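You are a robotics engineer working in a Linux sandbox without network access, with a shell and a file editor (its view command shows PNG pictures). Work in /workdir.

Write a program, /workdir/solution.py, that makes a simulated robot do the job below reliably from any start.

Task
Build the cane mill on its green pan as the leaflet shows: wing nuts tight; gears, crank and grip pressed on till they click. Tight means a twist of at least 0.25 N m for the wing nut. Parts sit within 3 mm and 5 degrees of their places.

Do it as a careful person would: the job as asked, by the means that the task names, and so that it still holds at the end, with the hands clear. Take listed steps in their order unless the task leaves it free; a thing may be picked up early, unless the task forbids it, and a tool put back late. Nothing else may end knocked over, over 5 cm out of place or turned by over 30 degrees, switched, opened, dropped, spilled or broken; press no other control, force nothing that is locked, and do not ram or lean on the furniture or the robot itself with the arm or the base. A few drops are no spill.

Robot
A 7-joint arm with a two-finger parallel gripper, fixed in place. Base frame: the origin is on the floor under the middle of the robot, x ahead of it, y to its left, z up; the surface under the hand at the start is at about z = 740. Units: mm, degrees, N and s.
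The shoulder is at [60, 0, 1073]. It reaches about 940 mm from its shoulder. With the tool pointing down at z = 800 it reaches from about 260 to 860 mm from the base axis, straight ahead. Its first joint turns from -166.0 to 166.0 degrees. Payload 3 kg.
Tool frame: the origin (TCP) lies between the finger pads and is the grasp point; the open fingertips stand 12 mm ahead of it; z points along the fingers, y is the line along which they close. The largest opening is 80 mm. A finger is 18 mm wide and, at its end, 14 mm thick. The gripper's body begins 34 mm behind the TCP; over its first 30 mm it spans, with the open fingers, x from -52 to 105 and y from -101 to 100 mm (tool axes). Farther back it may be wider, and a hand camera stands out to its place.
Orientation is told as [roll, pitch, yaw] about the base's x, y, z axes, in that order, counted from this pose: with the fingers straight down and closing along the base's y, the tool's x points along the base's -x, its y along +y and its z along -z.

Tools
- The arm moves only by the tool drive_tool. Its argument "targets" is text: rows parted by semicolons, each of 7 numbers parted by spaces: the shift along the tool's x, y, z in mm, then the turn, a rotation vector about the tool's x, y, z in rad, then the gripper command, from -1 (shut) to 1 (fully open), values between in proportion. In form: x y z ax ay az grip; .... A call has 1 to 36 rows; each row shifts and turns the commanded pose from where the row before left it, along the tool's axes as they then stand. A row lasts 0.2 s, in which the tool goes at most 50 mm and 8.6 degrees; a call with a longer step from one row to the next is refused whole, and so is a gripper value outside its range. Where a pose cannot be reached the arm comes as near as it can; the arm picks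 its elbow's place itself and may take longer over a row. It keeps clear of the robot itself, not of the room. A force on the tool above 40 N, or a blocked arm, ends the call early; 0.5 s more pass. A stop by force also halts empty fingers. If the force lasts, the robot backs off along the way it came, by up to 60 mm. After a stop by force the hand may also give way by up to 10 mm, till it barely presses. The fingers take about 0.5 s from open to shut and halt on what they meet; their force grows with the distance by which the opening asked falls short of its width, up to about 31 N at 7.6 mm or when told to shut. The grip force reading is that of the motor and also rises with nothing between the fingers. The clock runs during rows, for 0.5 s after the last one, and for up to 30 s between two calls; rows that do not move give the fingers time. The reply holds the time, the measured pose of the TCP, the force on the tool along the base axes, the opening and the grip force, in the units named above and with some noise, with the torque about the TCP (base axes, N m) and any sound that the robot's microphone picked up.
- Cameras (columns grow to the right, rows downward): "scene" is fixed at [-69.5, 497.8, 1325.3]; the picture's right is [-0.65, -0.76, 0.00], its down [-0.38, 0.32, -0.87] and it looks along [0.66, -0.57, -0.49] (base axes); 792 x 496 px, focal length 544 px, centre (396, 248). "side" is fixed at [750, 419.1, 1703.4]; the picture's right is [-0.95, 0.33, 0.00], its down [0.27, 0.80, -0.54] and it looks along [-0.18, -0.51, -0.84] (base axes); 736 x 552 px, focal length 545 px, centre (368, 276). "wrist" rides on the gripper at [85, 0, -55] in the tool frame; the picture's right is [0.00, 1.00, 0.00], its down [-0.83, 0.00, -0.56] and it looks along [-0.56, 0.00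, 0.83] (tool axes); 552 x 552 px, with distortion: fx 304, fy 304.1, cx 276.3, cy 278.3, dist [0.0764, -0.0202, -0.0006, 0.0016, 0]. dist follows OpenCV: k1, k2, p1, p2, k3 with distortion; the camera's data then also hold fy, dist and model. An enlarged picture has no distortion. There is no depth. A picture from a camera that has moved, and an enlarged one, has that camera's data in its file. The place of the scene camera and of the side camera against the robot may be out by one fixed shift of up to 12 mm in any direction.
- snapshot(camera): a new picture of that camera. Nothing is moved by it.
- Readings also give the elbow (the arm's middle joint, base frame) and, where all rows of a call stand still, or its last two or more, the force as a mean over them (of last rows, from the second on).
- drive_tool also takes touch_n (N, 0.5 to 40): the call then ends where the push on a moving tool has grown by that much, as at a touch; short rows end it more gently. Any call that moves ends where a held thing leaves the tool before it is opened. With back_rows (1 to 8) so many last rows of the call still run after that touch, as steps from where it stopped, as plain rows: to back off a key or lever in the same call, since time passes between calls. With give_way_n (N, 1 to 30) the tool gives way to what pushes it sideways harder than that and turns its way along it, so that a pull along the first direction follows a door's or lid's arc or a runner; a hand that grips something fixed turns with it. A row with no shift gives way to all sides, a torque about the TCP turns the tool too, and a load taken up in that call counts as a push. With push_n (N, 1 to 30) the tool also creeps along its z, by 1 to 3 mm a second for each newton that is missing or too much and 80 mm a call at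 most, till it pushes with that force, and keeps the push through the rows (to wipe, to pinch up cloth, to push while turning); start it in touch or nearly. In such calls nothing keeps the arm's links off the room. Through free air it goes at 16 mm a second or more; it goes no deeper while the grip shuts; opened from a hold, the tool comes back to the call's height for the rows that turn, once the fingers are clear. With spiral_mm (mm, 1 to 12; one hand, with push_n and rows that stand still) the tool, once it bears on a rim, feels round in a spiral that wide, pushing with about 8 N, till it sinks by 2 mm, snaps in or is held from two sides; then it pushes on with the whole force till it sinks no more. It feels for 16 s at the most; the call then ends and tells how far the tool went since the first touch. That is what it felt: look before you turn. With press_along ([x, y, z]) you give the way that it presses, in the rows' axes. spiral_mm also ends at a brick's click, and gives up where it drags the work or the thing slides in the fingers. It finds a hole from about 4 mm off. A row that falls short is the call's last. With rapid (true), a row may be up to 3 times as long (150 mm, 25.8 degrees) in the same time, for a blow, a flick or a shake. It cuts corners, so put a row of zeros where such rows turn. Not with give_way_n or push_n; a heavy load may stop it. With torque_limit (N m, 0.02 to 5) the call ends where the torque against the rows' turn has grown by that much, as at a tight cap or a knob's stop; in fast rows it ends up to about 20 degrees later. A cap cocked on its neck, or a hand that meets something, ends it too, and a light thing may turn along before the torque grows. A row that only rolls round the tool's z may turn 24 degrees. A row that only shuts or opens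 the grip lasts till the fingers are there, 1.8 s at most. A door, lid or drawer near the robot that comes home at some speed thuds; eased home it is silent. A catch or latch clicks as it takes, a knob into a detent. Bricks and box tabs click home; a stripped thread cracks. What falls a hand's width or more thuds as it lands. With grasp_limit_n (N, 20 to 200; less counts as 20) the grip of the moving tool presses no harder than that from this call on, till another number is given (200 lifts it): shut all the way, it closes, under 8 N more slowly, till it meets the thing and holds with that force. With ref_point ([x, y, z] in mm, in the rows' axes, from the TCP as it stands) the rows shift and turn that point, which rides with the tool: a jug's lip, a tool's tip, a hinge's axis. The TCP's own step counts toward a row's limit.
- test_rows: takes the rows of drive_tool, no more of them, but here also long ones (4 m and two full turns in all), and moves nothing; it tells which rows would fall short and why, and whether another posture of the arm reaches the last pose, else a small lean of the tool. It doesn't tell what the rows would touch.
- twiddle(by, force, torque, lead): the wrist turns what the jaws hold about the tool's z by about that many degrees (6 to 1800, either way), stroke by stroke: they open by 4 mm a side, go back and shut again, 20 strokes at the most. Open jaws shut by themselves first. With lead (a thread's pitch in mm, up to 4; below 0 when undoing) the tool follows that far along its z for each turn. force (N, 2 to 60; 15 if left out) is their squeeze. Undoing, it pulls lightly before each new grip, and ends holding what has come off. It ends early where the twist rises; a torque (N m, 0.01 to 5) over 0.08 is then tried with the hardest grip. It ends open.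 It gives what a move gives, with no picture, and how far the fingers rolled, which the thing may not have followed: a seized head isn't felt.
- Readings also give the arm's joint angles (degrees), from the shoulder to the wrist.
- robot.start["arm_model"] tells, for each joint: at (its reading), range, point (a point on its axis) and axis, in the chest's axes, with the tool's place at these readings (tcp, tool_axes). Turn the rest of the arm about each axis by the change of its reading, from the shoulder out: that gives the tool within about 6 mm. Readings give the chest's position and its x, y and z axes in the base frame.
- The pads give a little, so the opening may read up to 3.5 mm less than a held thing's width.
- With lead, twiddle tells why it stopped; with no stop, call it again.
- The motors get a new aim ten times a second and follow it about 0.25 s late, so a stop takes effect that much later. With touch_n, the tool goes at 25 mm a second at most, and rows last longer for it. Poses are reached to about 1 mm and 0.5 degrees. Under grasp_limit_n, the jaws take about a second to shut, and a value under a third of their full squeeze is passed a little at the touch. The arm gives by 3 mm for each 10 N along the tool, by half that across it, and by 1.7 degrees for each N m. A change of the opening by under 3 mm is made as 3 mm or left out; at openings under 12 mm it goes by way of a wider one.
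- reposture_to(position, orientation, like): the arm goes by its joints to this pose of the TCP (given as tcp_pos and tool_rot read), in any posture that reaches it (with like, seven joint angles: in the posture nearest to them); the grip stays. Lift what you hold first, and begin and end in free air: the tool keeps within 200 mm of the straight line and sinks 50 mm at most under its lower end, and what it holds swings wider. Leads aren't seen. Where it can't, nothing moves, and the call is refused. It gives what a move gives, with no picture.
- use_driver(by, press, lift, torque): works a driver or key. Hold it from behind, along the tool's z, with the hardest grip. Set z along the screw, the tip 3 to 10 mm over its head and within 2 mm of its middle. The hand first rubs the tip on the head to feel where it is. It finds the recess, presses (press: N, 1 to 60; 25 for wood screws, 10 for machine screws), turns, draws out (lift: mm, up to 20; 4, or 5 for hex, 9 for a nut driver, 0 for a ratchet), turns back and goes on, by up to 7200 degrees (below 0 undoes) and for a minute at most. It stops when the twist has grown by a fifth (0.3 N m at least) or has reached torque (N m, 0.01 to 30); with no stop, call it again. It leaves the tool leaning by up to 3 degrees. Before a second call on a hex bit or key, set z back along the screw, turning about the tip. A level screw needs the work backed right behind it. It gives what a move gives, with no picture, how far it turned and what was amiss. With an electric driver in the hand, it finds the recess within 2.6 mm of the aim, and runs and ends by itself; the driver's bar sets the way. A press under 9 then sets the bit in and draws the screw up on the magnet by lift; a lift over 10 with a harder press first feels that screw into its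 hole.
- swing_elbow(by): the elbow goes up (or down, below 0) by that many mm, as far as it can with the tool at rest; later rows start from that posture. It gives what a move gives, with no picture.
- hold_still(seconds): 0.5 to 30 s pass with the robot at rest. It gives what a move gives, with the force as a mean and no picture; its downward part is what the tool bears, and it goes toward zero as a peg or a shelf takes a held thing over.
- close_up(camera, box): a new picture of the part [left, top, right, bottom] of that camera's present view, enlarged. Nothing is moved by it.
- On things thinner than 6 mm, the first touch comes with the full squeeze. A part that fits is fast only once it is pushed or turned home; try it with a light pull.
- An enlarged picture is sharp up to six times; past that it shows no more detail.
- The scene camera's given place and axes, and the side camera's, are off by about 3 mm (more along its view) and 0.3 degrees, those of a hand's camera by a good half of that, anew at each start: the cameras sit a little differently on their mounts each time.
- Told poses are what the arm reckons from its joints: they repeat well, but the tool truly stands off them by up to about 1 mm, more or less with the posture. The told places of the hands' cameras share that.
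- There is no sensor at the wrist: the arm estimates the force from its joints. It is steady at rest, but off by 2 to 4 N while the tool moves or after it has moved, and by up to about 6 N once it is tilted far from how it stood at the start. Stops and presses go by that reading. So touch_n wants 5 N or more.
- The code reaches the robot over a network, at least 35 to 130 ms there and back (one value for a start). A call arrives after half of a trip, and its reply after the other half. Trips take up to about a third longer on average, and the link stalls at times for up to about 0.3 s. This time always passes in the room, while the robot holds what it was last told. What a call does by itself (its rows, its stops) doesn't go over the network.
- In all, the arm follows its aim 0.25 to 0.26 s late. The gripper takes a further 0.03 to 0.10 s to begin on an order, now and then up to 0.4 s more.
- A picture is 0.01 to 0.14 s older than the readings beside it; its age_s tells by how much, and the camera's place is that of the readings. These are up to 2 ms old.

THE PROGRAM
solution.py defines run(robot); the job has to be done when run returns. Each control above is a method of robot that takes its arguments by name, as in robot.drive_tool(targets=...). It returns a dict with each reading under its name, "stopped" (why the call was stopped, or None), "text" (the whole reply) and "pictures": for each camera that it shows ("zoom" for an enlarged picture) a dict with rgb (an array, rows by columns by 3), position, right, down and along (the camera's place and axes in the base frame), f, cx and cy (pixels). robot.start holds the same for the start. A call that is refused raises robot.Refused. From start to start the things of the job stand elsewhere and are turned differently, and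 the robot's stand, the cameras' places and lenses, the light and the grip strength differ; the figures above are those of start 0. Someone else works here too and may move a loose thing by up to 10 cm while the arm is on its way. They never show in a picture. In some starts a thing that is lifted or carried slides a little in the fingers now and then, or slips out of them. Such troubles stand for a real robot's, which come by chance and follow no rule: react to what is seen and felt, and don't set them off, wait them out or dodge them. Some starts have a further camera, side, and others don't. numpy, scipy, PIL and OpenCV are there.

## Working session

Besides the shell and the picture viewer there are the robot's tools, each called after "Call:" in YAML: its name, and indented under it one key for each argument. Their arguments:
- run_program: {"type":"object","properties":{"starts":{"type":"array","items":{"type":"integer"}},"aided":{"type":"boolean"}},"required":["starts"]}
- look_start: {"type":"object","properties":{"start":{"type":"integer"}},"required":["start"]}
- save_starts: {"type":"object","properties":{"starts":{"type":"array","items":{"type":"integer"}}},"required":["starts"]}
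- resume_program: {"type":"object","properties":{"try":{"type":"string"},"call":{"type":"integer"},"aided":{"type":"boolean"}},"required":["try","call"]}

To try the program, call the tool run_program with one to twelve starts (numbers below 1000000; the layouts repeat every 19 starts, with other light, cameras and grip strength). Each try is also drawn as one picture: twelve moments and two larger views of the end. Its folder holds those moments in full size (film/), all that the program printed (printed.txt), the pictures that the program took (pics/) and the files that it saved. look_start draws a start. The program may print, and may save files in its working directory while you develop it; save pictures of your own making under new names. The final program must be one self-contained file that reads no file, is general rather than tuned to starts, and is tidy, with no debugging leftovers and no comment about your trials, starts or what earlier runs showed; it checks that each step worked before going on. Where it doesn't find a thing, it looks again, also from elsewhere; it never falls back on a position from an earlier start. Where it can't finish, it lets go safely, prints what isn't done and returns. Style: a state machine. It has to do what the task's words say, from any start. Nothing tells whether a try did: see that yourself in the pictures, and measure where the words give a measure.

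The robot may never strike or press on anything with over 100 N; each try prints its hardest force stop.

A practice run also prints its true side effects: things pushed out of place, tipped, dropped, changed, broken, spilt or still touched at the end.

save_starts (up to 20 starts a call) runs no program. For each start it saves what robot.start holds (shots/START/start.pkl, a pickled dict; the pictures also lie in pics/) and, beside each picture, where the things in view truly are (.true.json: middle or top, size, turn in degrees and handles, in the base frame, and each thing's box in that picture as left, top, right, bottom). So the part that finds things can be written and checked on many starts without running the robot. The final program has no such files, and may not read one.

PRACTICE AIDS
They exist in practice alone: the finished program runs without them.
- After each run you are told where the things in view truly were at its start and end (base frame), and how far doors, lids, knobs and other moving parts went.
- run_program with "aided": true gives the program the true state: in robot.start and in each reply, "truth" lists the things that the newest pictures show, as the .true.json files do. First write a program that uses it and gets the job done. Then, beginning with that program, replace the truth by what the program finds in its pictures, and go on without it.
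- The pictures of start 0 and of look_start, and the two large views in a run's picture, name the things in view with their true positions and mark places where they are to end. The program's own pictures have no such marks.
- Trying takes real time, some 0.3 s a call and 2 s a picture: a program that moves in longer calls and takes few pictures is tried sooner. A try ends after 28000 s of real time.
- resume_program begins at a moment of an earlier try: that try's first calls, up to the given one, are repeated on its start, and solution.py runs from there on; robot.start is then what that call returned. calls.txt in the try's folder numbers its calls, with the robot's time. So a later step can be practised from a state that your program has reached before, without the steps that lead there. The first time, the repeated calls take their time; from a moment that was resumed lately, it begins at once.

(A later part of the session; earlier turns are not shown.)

```bash
cd /workdir && cat src/40_arm.py src/50_scene.py src/55_steps.py
```

```text
# ---------------------------------------------------------------- the arm

class Kinematics:
    """The arm's joints, worked for many poses at once."""

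    def __init__(self, start):
        model = start["arm_model"]
        chest = pose(np.array(start["chest axes"], float).T, start["chest position"])
        self.rest = np.radians(model["at"])
        self.low, self.high = np.radians(model["range"]).T
        self.points = carry(chest, model["point"])
        self.axes = unit(np.array(model["axis"]) @ chest[:3, :3].T)
        self.tool = chest @ pose(np.array(model["tool_axes"]).T, model["tcp"])

    def forward(self, q):
        """The points and axes of the joints, and the tool's pose."""
        R, p = np.tile(np.eye(3), (len(q), 1, 1)), np.zeros((len(q), 3))
        points, axes = [], []
        for point, axis, by in zip(self.points, self.axes, (q - self.rest).T):
            points.append(R @ point + p)
            axes.append(R @ axis)
            K = np.cross(np.eye(3), axis)
            R = R @ (np.eye(3) + np.sin(by)[:, None, None] * K + (1 - np.cos(by))[:, None, None] * (K @ K))
            p = points[-1] - R @ point
        T = np.tile(np.eye(4), (len(q), 1, 1))
        T[:, :3, :3], T[:, :3, 3] = R @ self.tool[:3, :3], R @ self.tool[:3, 3] + p
        return np.stack(points, 1), np.stack(axes, 1), T

    def _converge(self, goals, q, pull, rounds=40):
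        """Joint angles near q for the goals, whether they reach them, and how freely the tool moves there."""
        q, lever = q.copy(), 200.0
        middle, half = (self.low + self.high)[:6] / 2, (self.high - self.low)[:6] / 2
        for i in range(rounds):
            points, axes, T = self.forward(q)
            pointing = T[:, :3, 2]
            error = np.hstack([goals[:, :3, 3] - T[:, :3, 3], lever * (goals[:, :3, 2] - pointing)])
            J = np.concatenate([np.cross(axes, T[:, None, :3, 3] - points),
                                lever * np.cross(axes, pointing[:, None])], 2)[:, :6]
            normal = J @ J.transpose(0, 2, 1)
            drift = -0.4 * ((q[:, :6] - middle) / half) ** 9 - q[:, :6] * (0, 0, 0.3, 0, 0.05, 0)
            drift *= pull * (i < rounds - 10)
            left = error - np.einsum("nij,ni->nj", J, drift)
            damping = (20 + 0.1 * np.sum(error ** 2, 1))[:, None, None] * np.eye(6)
            step = drift + np.linalg.solve(normal + damping, J @ left[..., None])[..., 0]
            q[:, :6] = np.clip(q[:, :6] + np.clip(step, -0.3, 0.3), self.low[:6], self.high[:6])
        roll = np.arctan2(np.sum(goals[:, :3, 0] * T[:, :3, 1], 1), np.sum(goals[:, :3, 0] * T[:, :3, 0], 1))
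        centre = (self.low[6] + self.high[6]) / 2
        q[:, 6] = centre + (q[:, 6] + roll - centre + np.pi) % (2 * np.pi) - np.pi
        return q, np.linalg.norm(error, axis=1) < 1.0, np.sqrt(np.abs(np.linalg.eigvalsh(normal)[:, 1]))

    def _strain(self, q, reached, freedom):
        """How awkward each posture is; infinite where it is of no use."""
        margin = np.degrees(np.minimum(q - self.low, self.high - q)).min(1)
        strain = (np.abs(q[:, 2]) + 0.3 * np.abs(q[:, 4]) + np.maximum(0, 20 - margin) / 10
                  + np.maximum(0, 70 - freedom) / 25)
        return np.where(reached & (margin > 4) & (q[:, 3] > math.radians(31)), strain, np.inf)

    def solve(self, goals):
        """The easiest posture for each tool pose, and its strain."""
        goals = np.asarray(goals).reshape(-1, 4, 4)
        seeds = np.radians([[0, 20, 0, 105, 0, 55, 0], [-20, 20, 30, 105, 70, 60, 0], [20, 20, -30, 105, -70, 60, 0]])
        q = np.tile(seeds, (len(goals), 1))
        q[:, 0] += np.repeat(np.arctan2(goals[:, 1, 3], goals[:, 0, 3] - self.points[0, 0]), len(seeds))
        q, reached, freedom = self._converge(np.repeat(goals, len(seeds), 0), q, 1.0)
        strain = self._strain(q, reached, freedom).reshape(len(goals), -1)
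        best = strain.argmin(1)
        return q[np.arange(len(goals)) * len(seeds) + best], strain.min(1)

    @staticmethod
    def track(postures, coarseness=1):
        """The postures passed on the way through the given ones, in steps that move the hand only a little."""
        track = [postures[0][None]]
        for a, b in zip(postures[:-1], postures[1:]):
            count = int(np.abs((b - a) * (900, 900, 600, 600, 400, 400, 330)).sum() / (20 * coarseness)) + 2
            track.append(a + np.linspace(0, 1, count)[1:, None] * (b - a))
        return np.vstack(track)

    def follow(self, goals, q):
        """The postures that the arm passes into from q on a short straight way, and their strain."""
        after, reached, freedom = self._converge(np.asarray(goals).reshape(-1, 4, 4), q, 0.2, 24)
        return after, self._strain(after, reached & (np.abs(after - q).max(1) < 1.2), freedom)


class Arm:
    """The robot's controls, worked in poses, and what it last read."""

    def __init__(self, robot):
        self.robot = robot
        self.kinematics = Kinematics(robot.start)
        self.correction = np.eye(4)
        self.asked, self.sounds = OPEN, ""
        self._read(robot.start)
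        self.lens = robot.start["pictures"]["wrist"]
        self.mount = inverse(self.tool) @ Picture(self.lens).told

    def _read(self, reply, aim=None):
        self.reply, self.stopped = reply, reply.get("stopped")
        self.tool = tool_pose(reply["tcp_pos"], *reply["tool_rot"][::-1])
        self.posture = np.radians(reply["joint angles"])
        self.opening = reply["grip_width"]
        self.sounds += f" {reply.get('heard', '')}"
        self.force, self.torque = np.array(reply["contact_force"]), np.array(reply["ft_torque"])
        distance, degrees = (np.inf, np.inf) if aim is None or self.stopped else gap(aim, self.tool)
        self.aim = aim if distance < 1.3 and degrees < 0.8 else self.tool
        return distance < 4 and degrees < 2

    def _drive(self, poses, **options):
        """Runs one row for each pose; tells whether the tool got to the last."""
        steps = [unscrew(inverse(a) @ b) for a, b in zip([self.aim] + poses[:-1], poses)]
        rows = "; ".join(" ".join(f"{v:.4f}" for v in (*step, self.asked / 40 - 1)) for step in steps)
        return self._read(self.robot.drive_tool(targets=rows, **options), poses[-1])

    def line(self, goal, speed=150.0, **options):
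        """Moves the tool straight to the goal (speed in mm/s); tells whether it got there."""
        distance, degrees = gap(self.aim, goal)
        count = int(max(distance / (0.2 * speed), degrees / 8)) + 1
        start, spin = self.aim, unscrew(inverse(self.aim) @ goal)[3:]
        poses = [pose((start @ screw(np.r_[0, 0, 0, t * spin]))[:3, :3], (1 - t) * start[:3, 3] + t * goal[:3, 3])
                 for t in np.arange(1, count + 1) / count]
        return all(self._drive(poses[i:i + 36], **options) for i in range(0, count, 36))

    def roll(self, degrees, pace=20.0, sink=0.0, **options):
        """Turns the tool about its own axis (pace in degrees a row); tells whether it got all the way."""
        count = math.ceil(abs(degrees) / pace)
        return self._drive([self.aim @ turn(Z, t * degrees) @ shift(0, 0, t * sink)
                            for t in np.arange(1, count + 1) / count], **options)

    def stay(self, rows=2, **options):
        return self._drive([self.aim] * rows, **options)

    def grip(self, opening):
        self.asked = float(np.clip(opening, 0, OPEN))
        self.stay(1)

    def repose(self, goal, posture):
        """Goes to the goal by the joints, or else along the same way in rows; tells whether it got there."""
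        angles = Rotation.from_matrix(goal[:3, :3] @ POINTING_DOWN).as_euler("xyz", degrees=True)
        try:
            reply = self.robot.reposture_to(position=goal[:3, 3].tolist(), orientation=angles.tolist(),
                                            like=np.degrees(posture).tolist())
        except self.robot.Refused:
            way = self.kinematics.forward(self.kinematics.track([self.posture, posture], 2))[2][1:-1]
            way = [*way, goal]
            return all(self._drive(way[i:i + 36]) for i in range(0, len(way), 36))
        return self._read(reply, goal)

    def photo(self, points=None):
        """A picture from the hand's camera: all it sees, or enlarged around the points."""
        size = self.lens["rgb"].shape[0]
        corner, side = np.zeros(2), size
        if points is not None:
            local = carry(inverse(self.tool @ self.mount), points)
            flat = np.clip(local[:, :2] / np.maximum(local[:, 2:], 5), -1, 1)
            spread = np.sum(flat ** 2, 1, keepdims=True)
            flat *= 1 + self.lens["dist"][0] * spread + self.lens["dist"][1] * spread ** 2
            pixels = np.clip(flat * self.lens["f"] + (self.lens["cx"], self.lens["cy"]), 0, size)
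            side = int(np.clip(np.ptp(pixels, axis=0).max() * 1.15 + 24, size / 6, size))
            corner = np.clip((pixels.min(0) + pixels.max(0) - side) / 2, 0, size - side)
        reply = self.robot.close_up(camera="wrist", box=[int(v) for v in (*corner, *(corner + side))])
        return Picture(reply["pictures"]["zoom"], self.tool, self.opening, self.correction)


# ---------------------------------------------------------------- what stands where

class Thing:
    def __init__(self, kind, T):
        self.kind, self.shape, self.pose = kind, kind.shape, T
        self.fitted = kind in (BASE, LEAFLET)
        self.picture = None

    @property
    def middle(self):
        return carry(self.pose, self.shape.middle)

    @property
    def corners(self):
        return carry(self.pose, self.shape.corners)

    @property
    def marks(self):
        """A few points spread over the thing."""
        skin = self.shape.skin(max(4, self.shape.radius // 5))
        return carry(self.pose, skin[::len(skin) // 40 + 1])


class Scene:
    """The things found so far, the one in the hand, the table, and the spots where things were lost from sight."""

    def __init__(self):
        self.things, self.held, self.in_hand, self.lost = [], None, None, []
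        self.floor, self.table = TABLE_Z, np.zeros((0, 1, 2), np.float32)

    def of(self, kind):
        return [t for t in self.things if t.kind is kind]

    def loose(self, kind):
        return [t for t in self.of(kind) if not t.fitted]

    def missing(self):
        return [kind for kind in KINDS if len(self.of(kind)) < kind.count]

    def forget(self, thing):
        self.things.remove(thing)
        self.lost.append((thing.kind, np.r_[thing.middle[:2], self.floor + 20]))

    @property
    def mill(self):
        return self.of(BASE)[0].pose

    def support(self, point):
        """Height of the table, or of the peg board, under the point."""
        on_board = any(t.shape.solids[0].distance(carry(inverse(t.pose), point) * (1, 1, 0) + Z) < 0 for t in self.of(BOARD))
        return self.floor + BOARD_HEIGHT * on_board

    def cloud(self, skip, fine=True):
        """Points on everything but the skipped thing and the one in the hand."""
        spacing = {True: 4, False: 12}[fine]
        skins = [carry(t.pose, t.shape.skin(max(spacing, t.shape.radius // 25)))
                 for t in self.things if t is not skip and t is not self.held]
        points = np.vstack(skins + [np.zeros((0, 3))])
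        return points[points[:, 2] > self.floor + 3]

    def in_the_way(self, picture, skip=None):
        """The shapes that may hide something in the picture."""
        shapes = [(t.shape, t.pose) for t in self.things if t is not skip
                  and (t.middle - picture.eye) @ picture.camera[:3, 2] > 0]
        return shapes + [(finger_shape(round(picture.opening)), picture.tool)]

    def extend_table(self, points):
        self.table = cv2.convexHull(np.vstack([self.table, points[:, None, :2].astype(np.float32)]))

    def on_table(self, point):
        """How far inside the table's edge the point is."""
        return cv2.pointPolygonTest(self.table, (float(point[0]), float(point[1])), True)


# ---------------------------------------------------------------- the leaflet's steps

class Step:
    """One part and its place in the mill.

    entry is the height above the seat at which the part first meets what takes it, stop the height to which
    it slides freely, and drop the height at which it is let go. fussiness tells how much a leaning hand matters.
    A part that is pressed on has a shoulder (the opening and the height at which the fingertips bear on it),
    and goes on a shaft (the step that brought the shaft, and the shaft's tip in that part's frame).
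    """

    def __init__(self, kind, at, entry, stop=0.0, drop=0.0, aside=0.0, fussiness=1.0, shoulder=None, shaft=None):
        self.kind, self.seat, self.entry, self.stop, self.drop = kind, shift(*at), entry, stop, drop
        self.aside, self.fussiness, self.shoulder, self.shaft = aside, fussiness, shoulder, shaft
        self.rests = kind.rests[1:] if kind in (DRIVE_ROLLER, SIDE_ROLLER) else kind.rests[:3]
        self.tries = self.detours = 0
        self.thing = self.stages = None


def leaflet_steps():
    sides = (-1, 1)
    pressed = functools.partial(Step, stop=2.5, fussiness=3)
    drive = Step(DRIVE_ROLLER, (0, 0, 42.3), 12)
    rollers = [Step(SIDE_ROLLER, (side * BUSHING_X, 0, 42.3), 12, aside=side * 8) for side in sides]
    crank = pressed(CRANK, (0, 0, 185.8), 22, shoulder=(18, 22), shaft=(drive, (0, 0, 165)))
    return [Step(STRAINER, (0, RING_Y, 30), 12), drive, *rollers,
            *[Step(SLEEVE, (side * STUD_X, 0, 40), 136, drop=10) for side in sides],
            Step(BRIDGE, (0, 0, 136), 72, fussiness=2),
            *[Step(NUT, (side * STUD_X, 0, 155.7), 20, stop=8.5) for side in sides],
            pressed(BRASS_GEAR, (0, 0, 157.2), 50, shoulder=(31, 10), shaft=(drive, (0, 0, 165))),
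            *[pressed(STEEL_GEAR, (side * BUSHING_X, 0, 157.2), 25, shoulder=(31, 10), shaft=(roller, (0, 0, 140)))
              for side, roller in zip(sides, rollers)],
            crank, pressed(GRIP, (PIN_X, 0, 197.6), 30, shoulder=(0, 58), shaft=(crank, (PIN_X, 0, 42)))]
```

```bash
cd /workdir && cat src/60_planning.py
```

```text
# ---------------------------------------------------------------- planning

STAND_OFF = 70.0
BACK_OFF = 45.0
LIFT = 35.0
HOVER = 22.0
TRAVEL_ROOM = 22.0
REGRASP = 3.0

SKEWS = sorted(itertools.product((0, 15, -15, 30, -30, 42, -42), (0, 7, -7, 14, -14)),
               key=lambda skew: np.abs(skew) @ (1, 1.5))

# grasp is the tool's pose and slew the turn that the closing fingers give the thing, both in the thing's frame;
# span is the gap that the fingers need, width what is left of it, and drag a shift over the table instead of a lift.
Move = collections.namedtuple("Move", "cost grasp posture span width slew drag", defaults=[np.eye(4), None])
TAKING = [lambda tools: raised(tools, LIFT), lambda tools: tools @ shift(0, 0, -STAND_OFF)]


def tilts(tools):
    return np.degrees(np.arccos(np.clip(-tools[:, 2, 2], -1, 1)))


class Planner:
    """Chooses grasps, places and ways that the arm can reach and that keep the hand off everything."""

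    def __init__(self, arm, scene):
        self.arm, self.scene, self.kinematics = arm, scene, arm.kinematics

    def room(self, tools, postures, widths, play, skip):
        """Clearance of the arm and the hand's body, and of the fingers, at each tool pose."""
        low, high = tools[:, :3, 3].min(0), tools[:, :3, 3].max(0)
        points = self.scene.cloud(skip)
        points = points[np.all((points > low - 210) & (points < high + 210), 1)]
        body, fingers = hand_clearance(tools, widths, play, points)
        body_height, finger_height = hand_height(tools, widths + play)
        joints, axes, _ = self.kinematics.forward(postures)
        elbow, wrist, across = joints[:, 3], joints[:, 5], axes[:, 5]
        balls = np.stack([wrist + t * (elbow - wrist) + s * across
                          for t, s in ((0, -60), (0, 60), (0.2, -55), (0.2, 55), (0.4, -30), (0.4, 30), (0.7, 0))]
                         + [tools[:, :3, 3] - d * tools[:, :3, 2] for d in (170, 235)], 1)
        links = balls[..., 2] - self.scene.floor
        coarse = self.scene.cloud(skip, False)
        if len(coarse):
            near = cKDTree(coarse).query(balls, distance_upper_bound=100)[0]
            links = np.minimum(links, near)
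        body = np.minimum.reduce([body, body_height - self.scene.floor, links.min(1) - 60])
        return body, np.minimum(fingers, finger_height - self.scene.floor)

    def opening(self, tool, posture, width, skip):
        """How wide the fingers may open around a thing of this width."""
        fingers = self.room(tool[None], posture[None], np.array([width + 8]), 16, skip)[1][0]
        return min(OPEN, width + (20 if fingers > 1 else 9))

    def rate(self, tools, widths, skip, ways):
        """Cost and posture of gripping at each tool pose; ways are the straight moves made from there."""
        cost, postures = np.full(len(tools), np.inf), np.zeros((len(tools), 7))
        body, fingers = hand_height(tools, widths + 8)
        i = np.flatnonzero((body > self.scene.floor + 3) & (fingers > self.scene.floor + 0.7))
        if len(i):
            postures[i], cost[i] = self.kinematics.solve(tools[i])
        for way in ways:
            i = np.flatnonzero(np.isfinite(cost))
            if len(i):
                cost[i] = np.maximum(cost[i], self.kinematics.follow(way(tools[i]), postures[i])[1])
        i = np.flatnonzero(np.isfinite(cost))
        if len(i):
            body, fingers = self.room(tools[i], postures[i], widths[i], 8, skip)
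            cost[i] = np.where((body > 3) & (fingers > 0.7), 0.5 * cost[i] + np.maximum(0, 15 - body) / 8
                               + np.maximum(0, 6 - fingers) / 10, np.inf)
        return cost, postures

    def rate_places(self, thing, tools, widths, lift, memory):
        """Cost and posture of letting go at each tool pose; the rows go with the widths."""
        shape = tools.shape[:2]
        tools, widths = tools.reshape(-1, 4, 4), np.repeat(widths, shape[1])
        keys = [(np.round(t[:3] * (20, 20, 20, 1)).astype(int).tobytes(), w) for t, w in zip(tools, widths)]
        new = list({key: i for i, key in enumerate(keys) if key not in memory}.values())
        if new:
            ways = [lambda t: shift(0, 0, lift) @ t, lambda t: t @ shift(0, 0, -BACK_OFF)]
            memory.update(zip((keys[i] for i in new), zip(*self.rate(tools[new], widths[new], thing, ways))))
        cost, postures = zip(*(memory[key] for key in keys))
        return np.reshape(cost, shape), np.reshape(postures, (*shape, 7))

    @staticmethod
    def twist(kind, T, tools):
        """The torque (N mm) with which the thing's weight tries to turn it between the pads."""
        lever = carry(T, kind.centre) - tools[:, :3, 3] - PAD_MIDDLE * tools[:, :3, 2]
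        return kind.weight * np.abs(np.sum(np.cross(lever, Z) * tools[:, :3, 1], 1))

    def effort(self, kind, T, grasps, fussiness):
        """Reluctance to hold the thing at T with each grasp: for the hand's lean and the weight's leverage."""
        tools = T @ grasps
        cost = fussiness * (tilts(tools) / 45) ** 2 + self.twist(kind, T, tools) / 80 + 3 * np.abs(tools[:, 2, 1])
        return np.where(tilts(tools) < 100, cost, np.inf)

    @staticmethod
    def shunned(grasps, avoid):
        """Reluctance to use grasps that resemble those which have failed."""
        return sum(3 * np.exp(-np.linalg.norm((grasps - failed)[:, :3] * (2, 2, 2, 0.1), axis=(1, 2))) for failed in avoid)

    def best_move(self, thing, extra, settle, avoid, limit=np.inf):
        """The cheapest grasp by which the thing can be taken and put somewhere.

        extra is the least further cost of each of its grasps; settle(grasps, widths) gives the cost of reach and room.
        """
        grasps, widths, reluctance = thing.kind.grasps
        least = reluctance + self.effort(thing.kind, thing.pose, grasps, 0.8) + extra + self.shunned(grasps, avoid)
        body, fingers = hand_height(thing.pose @ grasps, widths + 8)
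        least[(body < self.scene.floor + 3) | (fingers < self.scene.floor + 0.7)] = np.inf
        order, best = np.argsort(least), None
        for first in range(0, len(order), 130):
            batch = order[first:first + 130]
            batch = batch[least[batch] + 0.3 < limit]
            if not len(batch):
                break
            take, postures = self.rate(thing.pose @ grasps[batch], widths[batch], thing, TAKING)
            for some in np.array_split(np.argsort(least[batch] + take), 6):
                some = some[least[batch[some]] + take[some] + 0.3 < limit]
                if len(some):
                    i = batch[some]
                    total = least[i] - extra[i] + take[some] + settle(grasps[i], widths[i])
                    k = total.argmin()
                    if total[k] < limit:
                        limit = total[k]
                        best = Move(limit, grasps[i[k]], postures[some[k]], widths[i[k]], widths[i[k]])
        return best

    def fitting_effort(self, step, grasps):
        """Cost of fitting the step's part with each grasp, for each way up, before reach and room are counted."""
        off_axis = np.linalg.norm(grasps[:, :2, 3] + PAD_MIDDLE * grasps[:, :2, 2], axis=1) / 25 if step.shoulder else 0
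        efforts = [self.effort(step.kind, self.scene.mill @ step.seat @ flip, grasps, step.fussiness) for flip in step.kind.flips]
        return np.where(np.abs(grasps[:, 2, 1]) < 0.3, np.array(efforts) + off_axis, np.inf)

    def settle_in_mill(self, thing, step, grasps, widths, memory):
        """For each grasp the cost, the place and the posture of the best way to fit the thing."""
        kind, rows = step.kind, np.arange(len(grasps))
        spins = np.array(kind.spins)
        efforts = self.fitting_effort(step, grasps)
        places = self.scene.mill @ step.seat @ spins @ np.array(kind.flips)[efforts.argmin(0), None]
        cost, postures = self.rate_places(thing, raised(places, step.drop) @ grasps[:, None], widths,
                                          step.entry - step.drop + HOVER, memory)
        best = cost.argmin(1)
        return cost[rows, best] + efforts.min(0), places[rows, best], postures[rows, best]

    def table_effort(self, kind, T, grasps, widths):
        """Cost of holding the thing at T, just over a bare table, with each grasp."""
        body, fingers = hand_height(T @ grasps, widths + 8)
        return np.where((body > 1) & (fingers > 0.7), self.effort(kind, T, grasps, 0.8), np.inf)

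    def stages(self, thing, step):
        """The poses in which the step's part can be let go on the table, each with the cost still to come
        and the tool pose of the next take."""
        kind = step.kind
        grasps, widths, reluctance = kind.grasps
        rests, landings, leans = zip(*[(i, T, lean) for i, rest in enumerate(step.rests)
                                       for outcome, T, lean in kind.landings if outcome is rest])
        take = np.array([self.table_effort(kind, rest, grasps, widths) for rest in step.rests]) + reluctance
        put = np.array([self.table_effort(kind, raised(T, 2), grasps, widths) for T in landings])
        easy = self.fitting_effort(step, grasps).min(0) + reluctance < 8
        onward = np.full(len(grasps), np.inf)
        onward[easy] = self.settle_in_mill(thing, step, grasps[easy], widths[easy], {})[0]
        for _ in range(4):
            to_come = (take + onward).min(1)[list(rests)] + REGRASP + np.array(leans) / 40
            onward = np.minimum(onward, (put + to_come[:, None]).min(0))
        takes = np.array(step.rests) @ grasps[(take + onward).argmin(1)]
        return np.array(landings), np.minimum(to_come, 50), takes[list(rests)]

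    def spot_cost(self, thing, spots):
        """How cramped, hard to reach or close to the table's edge each spot would be for the thing."""
        edge = np.array([self.scene.on_table(p) for p in spots])
        room = cKDTree(self.scene.cloud(thing, False)[:, :2]).query(spots[:, :2])[0] - thing.shape.radius
        return (np.maximum(0, 110 - room) / 20 + np.abs(np.linalg.norm(spots[:, :2], axis=1) - 520) / 100
                + np.linalg.norm((spots - thing.middle)[:, :2], axis=1) / 600 + np.maximum(0, 160 - edge) / 50
                + 100 * (edge < 40 + thing.shape.radius)), room

    def free_spots(self, thing, count=3):
        """Easily reached spots on the table with room around them."""
        spots = np.array([(r * math.cos(a), r * math.sin(a), self.scene.floor) for r in range(400, 720, 30)
                          for a in np.radians(np.arange(-110, 111, 4))])
        cost, room = self.spot_cost(thing, spots)
        cost[room < 10] += 100
        chosen = []
        for _ in range(count):
            chosen.append(spots[cost.argmin()])
            cost[np.linalg.norm(spots - chosen[-1], axis=1) < 110] += 50
        return chosen

    def staging_effort(self, thing, step, grasps, widths):
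        """Cost of going by each of the step's stages with each grasp, before reach and room are counted."""
        step.stages = step.stages or self.stages(thing, step)
        return np.array([self.table_effort(thing.kind, raised(T, 2), grasps, widths) + to_come + step.detours
                         for T, to_come, _ in zip(*step.stages)])

    def settle_on_table(self, thing, step, spots, grasps, widths, memory):
        """For each grasp the cost, the place and the posture of the best way to lay the thing down."""
        efforts, rows = self.staging_effort(thing, step, grasps, widths), np.arange(len(grasps))
        landings, _, takes = (column[efforts.argmin(0), None] for column in step.stages)
        turns = np.array([pose(at=spot) @ turn(Z, yaw) for spot in spots for yaw in range(0, 360, 45)])
        places = turns @ landings
        cost, postures = self.rate_places(thing, raised(places, 3) @ grasps[:, None], widths, LIFT, memory)
        cost += np.minimum(self.rate_places(thing, raised(turns @ takes, 3), 0 * widths + 30, LIFT, memory)[0], 3)
        cost += np.repeat(np.arange(len(spots)), 8) * 0.3
        best = cost.argmin(1)
        return cost[rows, best] + efforts.min(0), places[rows, best], postures[rows, best]

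    def detour(self, thing, step, avoid, limit=np.inf):
        """The best move that lays the thing on a free spot, on its way into the mill."""
        grasps, widths, _ = thing.kind.grasps
        spots, memory = self.free_spots(thing), {}
        return self.best_move(thing, self.staging_effort(thing, step, grasps, widths).min(0),
                              lambda *holds: self.settle_on_table(thing, step, spots, *holds, memory)[0], avoid, limit)

    def transfer(self, thing, step, avoid):
        """The best next move for the thing, and whether it ends in the mill rather than on the table."""
        memory = {}
        move = self.best_move(thing, self.fitting_effort(step, thing.kind.grasps[0]).min(0),
                              lambda *holds: self.settle_in_mill(thing, step, *holds, memory)[0], avoid)
        if move and move.cost < REGRASP + 2:
            return move, True
        detour = self.detour(thing, step, avoid, move.cost if move else np.inf)
        return (detour, False) if detour else (move, True)

    def destination(self, step, in_mill):
        """The place and posture for the thing as it sits in the hand: in the mill, or else on the table."""
        thing = self.scene.held
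        holds = inverse(self.scene.in_hand)[None], np.array([self.arm.opening])
        if in_mill:
            cost, places, postures = self.settle_in_mill(thing, step, *holds, {})
        else:
            cost, places, postures = self.settle_on_table(thing, step, self.free_spots(thing), *holds, {})
        return (places[0], postures[0]) if np.isfinite(cost[0]) else None

    # ---- getting a thing out of a tight or distant spot

    def within_reach(self, thing, T):
        """Whether the thing could be taken squarely if it lay at T."""
        kept, thing.pose = thing.pose, T
        move = self.best_move(thing, np.zeros(len(thing.kind.grasps[0])), lambda *holds: 0, ())
        thing.pose = kept
        return move is not None

    def shut_in(self, steps):
        """The loose parts that could not be taken at their turn, when the steps before them are done."""
        scene, kept, found = self.scene, self.scene.things, {}
        scene.things = list(kept)
        for step, following in zip(steps, steps[1:] + [None]):
            if following is None or following.kind is not step.kind:
                found.update({thing: step for thing in scene.loose(step.kind) if not self.within_reach(thing, thing.pose)})
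                scene.things = [thing for thing in scene.things if thing not in scene.loose(step.kind)]
            scene.things.append(Thing(step.kind, scene.mill @ step.seat))
            scene.things[-1].fitted = True
        scene.things = kept
        return found

    def rough_takes(self, thing, avoid):
        """Moves whose fingers straddle the thing, ever more askew."""
        grasps, widths, reluctance = thing.kind.rough_grasps
        pads = thing.pose @ grasps @ shift(0, 0, PAD_MIDDLE)
        level = (np.abs(pads[:, 2, 1]) < 0.2) & (tilts(pads) < 70)
        pads, widths, own = pads[level], widths[level], carry(thing.pose, thing.shape.skin(2.5))

        def seen_from(tools):
            return (own @ tools[:, :3, :3] - tools[:, None, :3, 3] @ tools[:, :3, :3]).transpose(2, 0, 1)

        for yaw, roll in SKEWS:
            askew = pads @ turn(X, roll)
            askew[:, :3, :3] = turn(Z, yaw)[:3, :3] @ askew[:, :3, :3]
            tools = askew @ shift(0, 0, -PAD_MIDDLE)
            x, y, z = seen_from(tools)
            spans = 2 * np.where((np.abs(x) < 10) & (z < 12), np.abs(y), 0).max(1)
            tools[:, 2, 3] += np.maximum(0, self.scene.floor + 1.5 - hand_height(tools, spans + 8)[1])
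            x, y, z = seen_from(tools)
            caught = np.where((np.abs(x) < 8) & (z < 9), y, 0)
            i = np.flatnonzero((spans < OPEN - 7) & (np.minimum(caught.max(1), -caught.min(1)) > 0.4 * widths)
                               & (hand_clearance(tools, spans + 8, 0, own, 4)[0] > 2))
            cost, postures = self.rate(tools[i], spans[i], thing, TAKING)
            takes = inverse(thing.pose) @ tools[i]
            cost += reluctance[level][i] / TUG + tilts(tools[i]) / 45 + np.where(self.shunned(takes, avoid) > 1, np.inf, 0)
            for k in np.argsort(cost)[:min(3, np.isfinite(cost).sum())]:
                slew = inverse(thing.pose) @ askew[i[k]] @ inverse(pads[i[k]]) @ thing.pose
                yield Move(cost[k], takes[k], postures[k], spans[i[k]], widths[i[k]], slew)

    def rescue(self, thing, avoid):
        """A rough move that drags the thing to where it can be taken squarely, or else lifts it."""
        rays = np.array([[pose(at=carry(turn(Z, a), r * X)) for r in range(0, 140, 15)] for a in range(0, 360, 20)])
        shifts = rays.reshape(-1, 4, 4)
        wanted = min(4, self.thing_room(thing, thing.pose[None])[0] - 1)
        for move in self.rough_takes(thing, avoid):
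            tool, slewed = thing.pose @ move.grasp, thing.pose @ move.slew
            postures, strain = self.kinematics.follow(shifts @ tool, np.tile(move.posture, (len(shifts), 1)))
            body, fingers = self.room(shifts @ tool, postures, np.full(len(shifts), move.span), 8, thing)
            free = np.isfinite(strain) & (body > 3) & (fingers > 0.7) & (self.thing_room(thing, shifts @ slewed) > wanted)
            ends = rays[:, 4::4][np.minimum.accumulate(free.reshape(rays.shape[:2]), 1)[:, 5::4]]
            if len(ends):
                lying = raised(thing.kind.settled(slewed), self.scene.floor)
                cost = self.spot_cost(thing, thing.middle + ends[:, :3, 3])[0]
                for end in ends[np.argsort(cost)[:min(5, np.sum(cost < 100))]]:
                    if self.within_reach(thing, end @ lying):
                        return move._replace(drag=end)
            if free[0] and self.twist(thing.kind, slewed, tool[None])[0] < 70:
                return move
        return None

    # ---- ways through free air

    def thing_room(self, thing, poses):
        """Clearance of the thing from the others, at each pose."""
        shape, points, room = thing.shape, self.scene.cloud(thing), []
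        for T in poses:
            near = points[np.linalg.norm(points - carry(T, shape.middle), axis=1) < shape.radius + 30]
            room.append(shape.distance(carry(inverse(T), near)).min(initial=30))
        return np.array(room)

    def passing_room(self, tools, postures):
        """Clearance of the arm, the hand and what it holds, at each tool pose."""
        scene = self.scene
        rooms = list(self.room(tools, postures, np.full(len(tools), self.arm.opening), 0, None))
        if scene.held:
            poses = tools @ scene.in_hand
            heights = (poses[:, 2, :3] @ scene.held.shape.corners.T).min(1) + poses[:, 2, 3] - scene.floor
            rooms += [self.thing_room(scene.held, poses), heights]
        return np.min(rooms, 0)

    def way_room(self, postures):
        """By how much a way through these postures keeps the wanted room; near its ends less is wanted."""
        track = self.kinematics.track(postures, 1.6)
        tools = self.kinematics.forward(track)[2]
        room, wanted = self.passing_room(tools, track), np.full(len(tools), TRAVEL_ROOM)
        for end in (0, -1):
            away = np.linalg.norm(tools[:, :3, 3] - tools[end, :3, 3], axis=1)
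            wanted = np.minimum(wanted, room[end] - 0.25 * abs(room[end]) - 1 + 0.12 * away)
        return (room - wanted).min()

    def lifted(self, tool, posture, level, inward):
        """The pose raised to the level and drawn toward the robot, farther if it is out of reach."""
        toward = unit(tool[:3, 3] * (-1, -1, 0))
        poses = np.array([pose(at=toward * (inward + more) + Z * max(0, level - tool[2, 3])) @ tool
                          for more in (0, 30, 60, 120, 200)])
        postures, strain = self.kinematics.follow(poses, np.tile(posture, (len(poses), 1)))
        usable = np.flatnonzero(np.isfinite(strain))
        return [(poses[usable[0]], postures[usable[0]])] if len(usable) else []

    def low_ways(self, goal, posture):
        """Ways that keep a carried thing close over the table, and raise it only beside the goal."""
        here = self.arm.tool, self.arm.posture
        offsets = np.array([carry(turn(Z, a), (r, 0, 0)) for r in (110, 160, 210, 270) for a in range(0, 360, 20)])
        feet = goal[:3, 3] + offsets
        cost = (np.linalg.norm((feet - here[0][:3, 3])[:, :2], axis=1) + 2.5 * np.linalg.norm(offsets, axis=1)
                + 3 * np.maximum(0, np.abs(np.linalg.norm(feet[:, :2], axis=1) - 480) - 90))
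        tops = np.array([pose(at=offset) @ goal for offset in offsets[np.argsort(cost)[:36]]])
        top_postures, strain = self.kinematics.follow(tops, np.tile(posture, (len(tops), 1)))
        for level in here[0][2, 3] + np.array([0, 30, 70]):
            if level < goal[2, 3] - 60:
                lows = raised(tops, level - goal[2, 3])
                low_postures, low_strain = self.kinematics.follow(lows, top_postures)
                clear = np.isfinite(strain + low_strain) & (self.passing_room(lows, low_postures) > TRAVEL_ROOM)
                start = self.lifted(*here, level, 0) if level > here[0][2, 3] else []
                for i in np.flatnonzero(clear)[:8:3]:
                    yield start + [(lows[i], low_postures[i]), (tops[i], top_postures[i]), (goal, posture)]

    def high_ways(self, goal, posture):
        """Ways that rise, cross over and come down, the lowest first."""
        here = self.arm.tool, self.arm.posture
        low, high = sorted((here[0][2, 3], goal[2, 3]))
        top = max(high, self.scene.floor + 200)
        for level, inward in [(low, 0), (low + 50, 0), (high, 0), (high + 50, 0), (top + 50, 0), (top + 110, 0),
                              (top + 110, 120), (top + 190, 0), (top + 260, 120)]:
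            yield [stop for end in (here, (goal, posture)) if level > end[0][2, 3] + 10 or inward
                   for stop in self.lifted(*end, level, inward)] + [(goal, posture)]

    def route(self, goal, posture):
        """The stops of the lowest way to the goal that keeps clear, or of the clearest one."""
        tried = []
        for stops in itertools.chain(self.low_ways(goal, posture) if self.scene.held else (), self.high_ways(goal, posture)):
            margin = self.way_room([self.arm.posture] + [q for _, q in stops])
            if margin >= 0:
                return stops
            tried.append((margin, stops))
        log("  no clear route", max(t[0] for t in tried))
        return max(tried, key=lambda way: way[0])[1]

    def travel(self, goal, near):
        """Moves through free air to the goal, in a posture near the given one; tells whether it got there."""
        postures, strain = self.kinematics.follow(goal, near[None])
        if np.isinf(strain[0]):
            postures, strain = self.kinematics.solve(goal)
        return np.isfinite(strain[0]) and all(self.arm.repose(*stop) for stop in self.route(goal, postures[0]))

    def viewpoint(self, targets, distance, toward=-Z, unlike=(), skip=None):
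        """A tool pose and posture from which the camera sees the targets, looking nearly toward a direction."""
        turns = np.array([tool_pose((0, 0, 0), yaw, pitch, roll) for yaw in range(0, 360, 30)
                          for pitch in (-20, -5, 10, 22, 34) for roll in (-22, 0, 22)])
        looks = (turns @ self.arm.mount)[:, :3, 2]
        tools = np.tile(turns, (3, 1, 1))
        further = np.repeat([0, 70, 150], len(turns))
        looks = np.tile(looks, (3, 1))
        eyes = targets.mean(0) - looks * (distance + further)[:, None]
        tools[:, :3, 3] = eyes - (tools @ self.arm.mount)[:, :3, 3]
        cost = np.degrees(np.arccos(np.clip(looks @ unit(toward), -1, 1))) / 20 + further / 70
        for look in unlike:
            cost += 4 * np.maximum(0, 1 - np.degrees(np.arccos(np.clip(looks @ look, -1, 1))) / 40)
        postures, strain = self.kinematics.solve(tools)
        cost += strain + np.abs(postures - self.arm.posture).max(1) / 2
        order = [i for i in np.argsort(cost)[:60] if np.isfinite(cost[i])]
        if not order:
            return None
        room = np.minimum(*self.room(tools[order], postures[order], np.full(len(order), OPEN), 0, None))
        order = np.array(order)[room > TRAVEL_ROOM][:20]
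        for i in order:
            hidden = np.zeros(len(targets), bool)
            for thing in self.scene.things:
                if thing is not skip:
                    back = inverse(thing.pose)
                    hidden |= thing.shape.hides(carry(back, targets), carry(back, eyes[i]))
            cost[i] += 6 * hidden.mean()
        best = min(order, key=lambda i: cost[i], default=None)
        return None if best is None else (tools[best], postures[best])
```

```bash
cd /workdir && cat src/30_vision.py src/35_finding.py
```

```text
# ---------------------------------------------------------------- pictures

class Picture:
    """An undistorted picture with its camera's pose as told by the robot."""

    def __init__(self, data, tool=None, opening=None, correction=None):
        axes = Rotation.from_matrix(np.column_stack([data["right"], data["down"], data["along"]]))
        self.told = pose(axes.as_matrix(), data["position"])
        self.camera = self.told if correction is None else self.told @ correction
        self.f, self.centre = data["f"], np.array([data["cx"], data["cy"]]) - 0.5
        self.tool, self.opening = tool, opening
        self.rgb = np.ascontiguousarray(data["rgb"])
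        self.size = np.array(self.rgb.shape[1::-1])
        self._tones = None

    @property
    def eye(self):
        return self.camera[:3, 3]

    @property
    def tones(self):
        """Brightness and two colour differences of each pixel."""
        if self._tones is None:
            r, g, b = cv2.GaussianBlur(self.rgb.astype(np.float32), (0, 0), 0.9).transpose(2, 0, 1)
            self._tones = np.dstack([(r + 2 * g + b) / 4, r - g, b - g])
        return self._tones

    def project(self, points):
        local = (np.asarray(points) - self.eye) @ self.camera[:3, :3]
        return self.centre + self.f * local[..., :2] / np.maximum(local[..., 2:], 5.0)

    def shows(self, pixels, margin=0):
        return np.all((pixels >= margin) & (pixels <= self.size - 1 - margin), -1)

    def ground(self, pixels, z):
        """Where the rays through these pixels meet the level z."""
        flat = (np.asarray(pixels, float) - self.centre) / self.f
        rays = flat @ self.camera[:3, :2].T + self.camera[:3, 2]
        return self.eye + rays * ((z - self.eye[2]) / np.minimum(rays[..., 2:], -1e-3))

    def silhouette(self, shape, T, colour=None):
        mask = np.zeros(self.rgb.shape[:2], np.uint8)
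        for solid in shape.solids:
            if colour is None or solid.colour == colour:
                pixels = np.clip(self.project(carry(T, solid.corners)), -4000, 4000)
                cv2.fillConvexPoly(mask, cv2.convexHull((pixels * 8).astype(np.int32)), 1, shift=3)
        return mask


# ---------------------------------------------------------------- fitting shapes to edges

EDGE_WEIGHTS = np.array([1.0, 1.5, 1.5], np.float32)
EDGE_FLOOR = 0.009


class Trace:
    """The visible edge points of a shape in one picture, and the picture's edges beside them."""

    def __init__(self, picture, shape, T, reach, hiders=(), most=400):
        self.picture = picture
        eye = carry(inverse(T), picture.eye)
        index = shape.contour(eye)
        pixels = picture.project(carry(T, shape.points[index]))
        index = index[picture.shows(pixels, 4)]
        if len(index) > 2 * most:
            index = index[np.linspace(0, len(index) - 1, 2 * most).astype(int)]
        index = index[~shape.hides(shape.points[index], eye)]
        self.unhidden = len(index)
        for other, place in hiders:
            back = inverse(place)
            index = index[~other.hides(carry(back @ T, shape.points[index]), carry(back, picture.eye))]
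        world = carry(T, shape.points[index])
        pixels = picture.project(world)
        along = picture.project(world + shape.tangents[index] @ T[:3, :3].T) - pixels
        scale = picture.f / np.maximum((world - picture.eye) @ picture.camera[:3, 2], 5.0)
        keep = np.linalg.norm(along, axis=1) > 0.15 * scale
        self.index, self.pixels, self.scale = index[keep], pixels[keep], scale[keep]
        self.points = shape.points[self.index]
        along = unit(along[keep])
        self.across = along[:, ::-1] * (1, -1)
        self.found, self.strength = np.zeros((2, len(self.index), 3))
        if len(self.index):
            self._search(along, reach)

    def _search(self, along, reach):
        """Finds the three clearest edges across each point, as offsets in pixels."""
        half = int(np.clip(reach * np.median(self.scale), 3, 60)) + 2
        steps = np.arange(-half, half + 1)
        profile = 0
        for side in (-1.5, 0, 1.5):
            grid = (self.pixels + side * along)[:, None] + steps[:, None] * self.across[:, None]
            profile = profile + cv2.remap(self.picture.tones, grid.astype(np.float32), None,
                                          cv2.INTER_LINEAR, borderMode=cv2.BORDER_REPLICATE)
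        slope = np.linalg.norm((profile[:, 2:] - profile[:, :-2]) * EDGE_WEIGHTS, axis=2) / 6
        before, here, after = slope[:, :-2], slope[:, 1:-1], slope[:, 2:]
        contrast = here / (profile[:, 2:-2, 0] / 3 + 30)
        grain = 1.5 * np.percentile(slope, 25, axis=1, keepdims=True)
        peaks = np.where((here > before) & (here >= after) & (here > grain) & (contrast > EDGE_FLOOR), contrast, 0)
        offsets = steps[2:-2] + (before - after) / np.minimum(2 * (before - 2 * here + after), -1e-9)
        best = np.argsort(-peaks, 1)[:, :3]
        self.found = np.take_along_axis(offsets, best, 1)
        self.strength = np.minimum(np.take_along_axis(peaks, best, 1) / (4 * EDGE_FLOOR), 1)

    def offsets(self, pixels):
        return np.sum((pixels - self.pixels) * self.across, -1)

    def misfit(self, T, width):
        """Distance (mm) of each point from the edge that suits it best, and that edge's weight."""
        error = (self.offsets(self.picture.project(carry(T, self.points)))[:, None] - self.found)
        error = error / self.scale[:, None]
        width = np.maximum(width, 0.6 / self.scale)[:, None]
        weight = self.strength / (1 + (error / width) ** 2) ** 2
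        rows, best = np.arange(len(error)), weight.argmax(1)
        return error[rows, best], weight[rows, best]

    def gradient(self, T):
        """How each misfit changes with a shift of its point, in the base frame."""
        rays = carry(T, self.points) - self.picture.eye
        axes = self.picture.camera[:3, :3]
        across = self.across @ axes[:, :2].T
        return across - np.outer(np.sum(across * rays, 1) / (rays @ axes[:, 2]), axes[:, 2])


ON_TABLE = (1e3, 1e3, 0.5, 0.3, 0.3, 1e3)
FREE = (1e3, 1e3, 1e3, 1e3, 1e3, 1e3)


def fit(shape, T, pictures, slack=ON_TABLE, reaches=(6, 3, 1.5), hiders=lambda picture: (), axes=np.eye(3), pivot=None):
    """Pose of a shape that lays its edges on those of the pictures, and how well it does (0 to 1).

    slack tells how far (mm, degrees) the pose is expected to lie from T, along and about the axes,
    at the pivot or else at the shape's middle.
    """
    start, traces = T, []
    anchor = shape.middle if pivot is None else carry(inverse(T), pivot)
    spread = np.minimum(slack, (60, 60, 60, 60, 60, 60)) * np.repeat([1, math.pi / 180], 3)
    prior = np.kron(np.eye(2), axes.T) / spread[:, None]
    for reach in reaches:
        traces = [Trace(p, shape, T, reach, hiders(p)) for p in pictures]
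        traces = [t for t in traces if len(t.index)]
        if not traces:
            return T, 0.0
        for width in reach * np.array([0.7, 0.5, 0.35, 0.25, 0.2]):
            middle = carry(T, anchor)
            drift = np.r_[middle - carry(start, anchor), unscrew(T @ inverse(start))[3:]]
            H, g = prior.T @ prior, prior.T @ prior @ drift
            for trace in traces:
                error, weight = trace.misfit(T, width)
                push = trace.gradient(T)
                J = np.hstack([push, np.cross(carry(T, trace.points) - middle, push)])
                weight = weight * min(1.0, 100 / len(weight)) / (0.5 + width) ** 2
                H, g = H + J.T @ (J * weight[:, None]), g + J.T @ (error * weight)
            T = about(middle, screw(-np.linalg.solve(H, g))) @ T
    return T, agreement(traces, T)


def beside(T, distance):
    """The pose shifted over the table along the thing and across it."""
    along = heading(T[:, 2] if abs(T[2, 2]) < 0.7 else T[:, 0])
    return [pose(at=carry(turn(Z, along + a), distance * X)) @ T for a in (0, 180, 90, 270)]


def agreement(traces, T):
    weights = np.concatenate([t.misfit(T, 0.8)[1] for t in traces])
    return float(weights.sum() / (len(weights) + 10))


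# ---------------------------------------------------------------- telling things by their colour

def chroma(rgb):
    """Logarithms of red over green, blue over green, and green."""
    r, g, b = np.log(cv2.GaussianBlur(rgb.astype(np.float32), (0, 0), 1.0) + 4).transpose(2, 0, 1)
    return r - g, b - g, g


def table_tint(picture, tint=(0.08, -0.2), spans=(0.14, 0.06)):
    """The colour of the table in this picture, sought near the given one."""
    a, b, _ = chroma(picture.rgb[::3, ::3])
    for span in spans:
        near = (np.abs(a - tint[0]) < 0.7 * span) & (np.abs(b - tint[1]) < span)
        if near.mean() > 0.1:
            tint = np.median(a[near]), np.median(b[near])
    return tint


def colours(picture, tint):
    """The material that each pixel shows. Steel mirrors the table, so fine detail counts as steel too."""
    tint = table_tint(picture, tint, (0.06,))
    a, b, light = chroma(picture.rgb)
    a, b = a - tint[0], b - tint[1]
    detail = np.abs(light - cv2.GaussianBlur(light, (0, 0), 2.5 * math.sqrt(picture.f / 320)))
    dark = light < np.percentile(light[::4, ::4], 80) - 1.1
    return np.select([a < -0.13, (a > 0.12) & (a > 0.03 - 0.7 * b), (a > 0.08) & (a > -0.42 * b) & (b < -0.13),
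                      b < -0.33, (b > 0.07) | (detail > 0.06) | dark],
                     [GREEN, RED, PALE, BRASS, GREY], TABLE).astype(np.uint8)


def grown(mask, pixels):
    size = 2 * int(round(pixels)) + 1
    return cv2.dilate(mask.astype(np.uint8), cv2.getStructuringElement(cv2.MORPH_ELLIPSE, (size, size))) > 0


class Sighting:
    """A picture sorted into materials, without what known things cover."""

    def __init__(self, picture, tint, known):
        self.picture = picture
        self.labels = colours(picture, tint)
        self.covered = np.zeros(self.labels.shape, bool)
        for shape, T in known:
            self.cover(shape, T)

    def cover(self, shape, T):
        distance = np.linalg.norm(carry(T, shape.middle) - self.picture.eye)
        margin = min(3.5 * self.picture.f / distance, self.picture.f / 80)
        self.covered |= grown(self.picture.silhouette(shape, T), margin)

    def table_outline(self):
        """Corners, in the picture, of the largest stretch of bare table."""
        bare = cv2.morphologyEx((self.labels == TABLE).astype(np.uint8), cv2.MORPH_OPEN, np.ones((9, 9), np.uint8))
        outlines = cv2.findContours(bare, cv2.RETR_EXTERNAL, cv2.CHAIN_APPROX_SIMPLE)[0]
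        wide = [o for o in outlines if cv2.contourArea(o) > 0.15 * max(map(cv2.contourArea, outlines))]
        return cv2.convexHull(np.vstack(wide)) if wide else None

    def patches(self, colour, within):
        """Pixels of each patch of this colour that no known thing explains, the largest first."""
        mask = (self.labels == colour) & ~self.covered & within
        if colour == GREY:
            mask &= ~grown(np.isin(self.labels, (RED, PALE, GREEN, BRASS)), 2)
            mask &= grown(~grown(~grown(mask, 1), 4), 8)
        count, parts = cv2.connectedComponents(grown(mask, self.picture.f / 130).astype(np.uint8))
        found = []
        for index in range(1, count):
            pixels = np.argwhere((parts == index) & mask)[:, ::-1]
            distance = np.linalg.norm(self.picture.ground(pixels.mean(0), TABLE_Z) - self.picture.eye)
            if len(pixels) * (distance / self.picture.f) ** 2 > (70 if colour == GREY else 200):
                found.append(pixels)
        return sorted(found, key=len, reverse=True)

    def share(self, solid, T):
        """How much of the solid lies in the picture and is not covered."""
        pixels = self.picture.project(carry(T, solid.skin(6)))
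        columns, rows = pixels[self.picture.shows(pixels)].astype(int).T
        return np.sum(~self.covered[rows, columns]) / len(pixels)

    def _votes(self, colour):
        """What each pixel says for a thing of this colour being over it, and against one ending beside it."""
        same = (self.labels == colour) & ~self.covered
        bare = (self.labels == TABLE) & ~self.covered
        return np.where(same, 1, np.where(bare, 0 if colour == GREY else -1, 0.2)).astype(np.float32), same

    def match(self, kind, T):
        """How well the colours agree with the thing at T (1 at best)."""
        inside = self.picture.silhouette(kind.shape, T, kind.colour) > 0
        seen = inside & ~self.covered
        if seen.sum() < max(20, 0.3 * inside.sum()):
            return 0.0
        votes, same = self._votes(kind.colour)
        whole, width = self.picture.silhouette(kind.shape, T), math.sqrt(inside.sum()) / 12
        halo = grown(whole, 2 * width + 2) & ~grown(whole, width)
        return float(votes[seen].mean() - 0.6 * same[halo].sum() / (halo.sum() + 1))

    def guesses(self, kind, patch, floor):
        """Poses of the kind, lying at the height floor, that lay its colour over the patch."""
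        picture, shape = self.picture, kind.shape
        distance = np.linalg.norm(picture.ground(patch.mean(0), floor) - picture.eye)
        shrink = min(1.0, distance / picture.f / max(shape.radius / 25, 1.5))
        pad = int(2.2 * shape.radius * picture.f / distance * shrink) + 4
        votes, same = (cv2.copyMakeBorder(cv2.resize(m.astype(np.float32), None, fx=shrink, fy=shrink,
                                                     interpolation=cv2.INTER_AREA), *[pad] * 4, cv2.BORDER_CONSTANT)
                       for m in self._votes(kind.colour))
        solids = [s for s in shape.solids if s.colour == kind.colour]
        spots = np.round((patch + 0.5) * shrink - 0.5).astype(int) + pad
        low, high = spots.min(0) - pad // 5, spots.max(0) + pad // 5
        window = np.s_[max(low[1] - pad, 0):high[1] + pad + 1, max(low[0] - pad, 0):high[0] + pad + 1]
        corner = np.maximum(low - pad, 0)
        found = []
        for rest in kind.rests:
            anchor = carry(rest, solids[0].corners.mean(0))
            foot = picture.ground(patch.mean(0), floor + anchor[2])
            scored = []
            for yaw in kind.yaws(rest):
                T = pose(at=foot) @ turn(Z, yaw) @ pose(at=-anchor) @ rest
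                inside = np.zeros((2 * pad + 1, 2 * pad + 1), np.uint8)
                for solid in solids:
                    pixels = (picture.project(carry(T, solid.corners)) - patch.mean(0)) * shrink + pad
                    cv2.fillConvexPoly(inside, cv2.convexHull((pixels * 8).astype(np.int32)), 1, shift=3)
                halo = grown(inside, 3) & ~grown(inside, 1)
                score = (cv2.matchTemplate(votes[window], inside / np.float32(inside.sum() + 1), cv2.TM_CCORR)
                         - 0.6 * cv2.matchTemplate(same[window], halo / np.float32(halo.sum() + 1), cv2.TM_CCORR))
                _, best, _, where = cv2.minMaxLoc(score)
                moved = picture.ground((corner + where + 0.5) / shrink - 0.5, foot[2]) - foot
                scored.append((best, pose(at=moved) @ T))
            found += [s for i, s in enumerate(scored)
                      if s[0] >= max(scored[i - 1][0], scored[(i + 1) % len(scored)][0]) or kind.colour == GREY]
        found.sort(key=lambda s: -s[0])
        return [T for score, T in found[:8] if score > max(0.2, found[0][0] - 0.25)]
```

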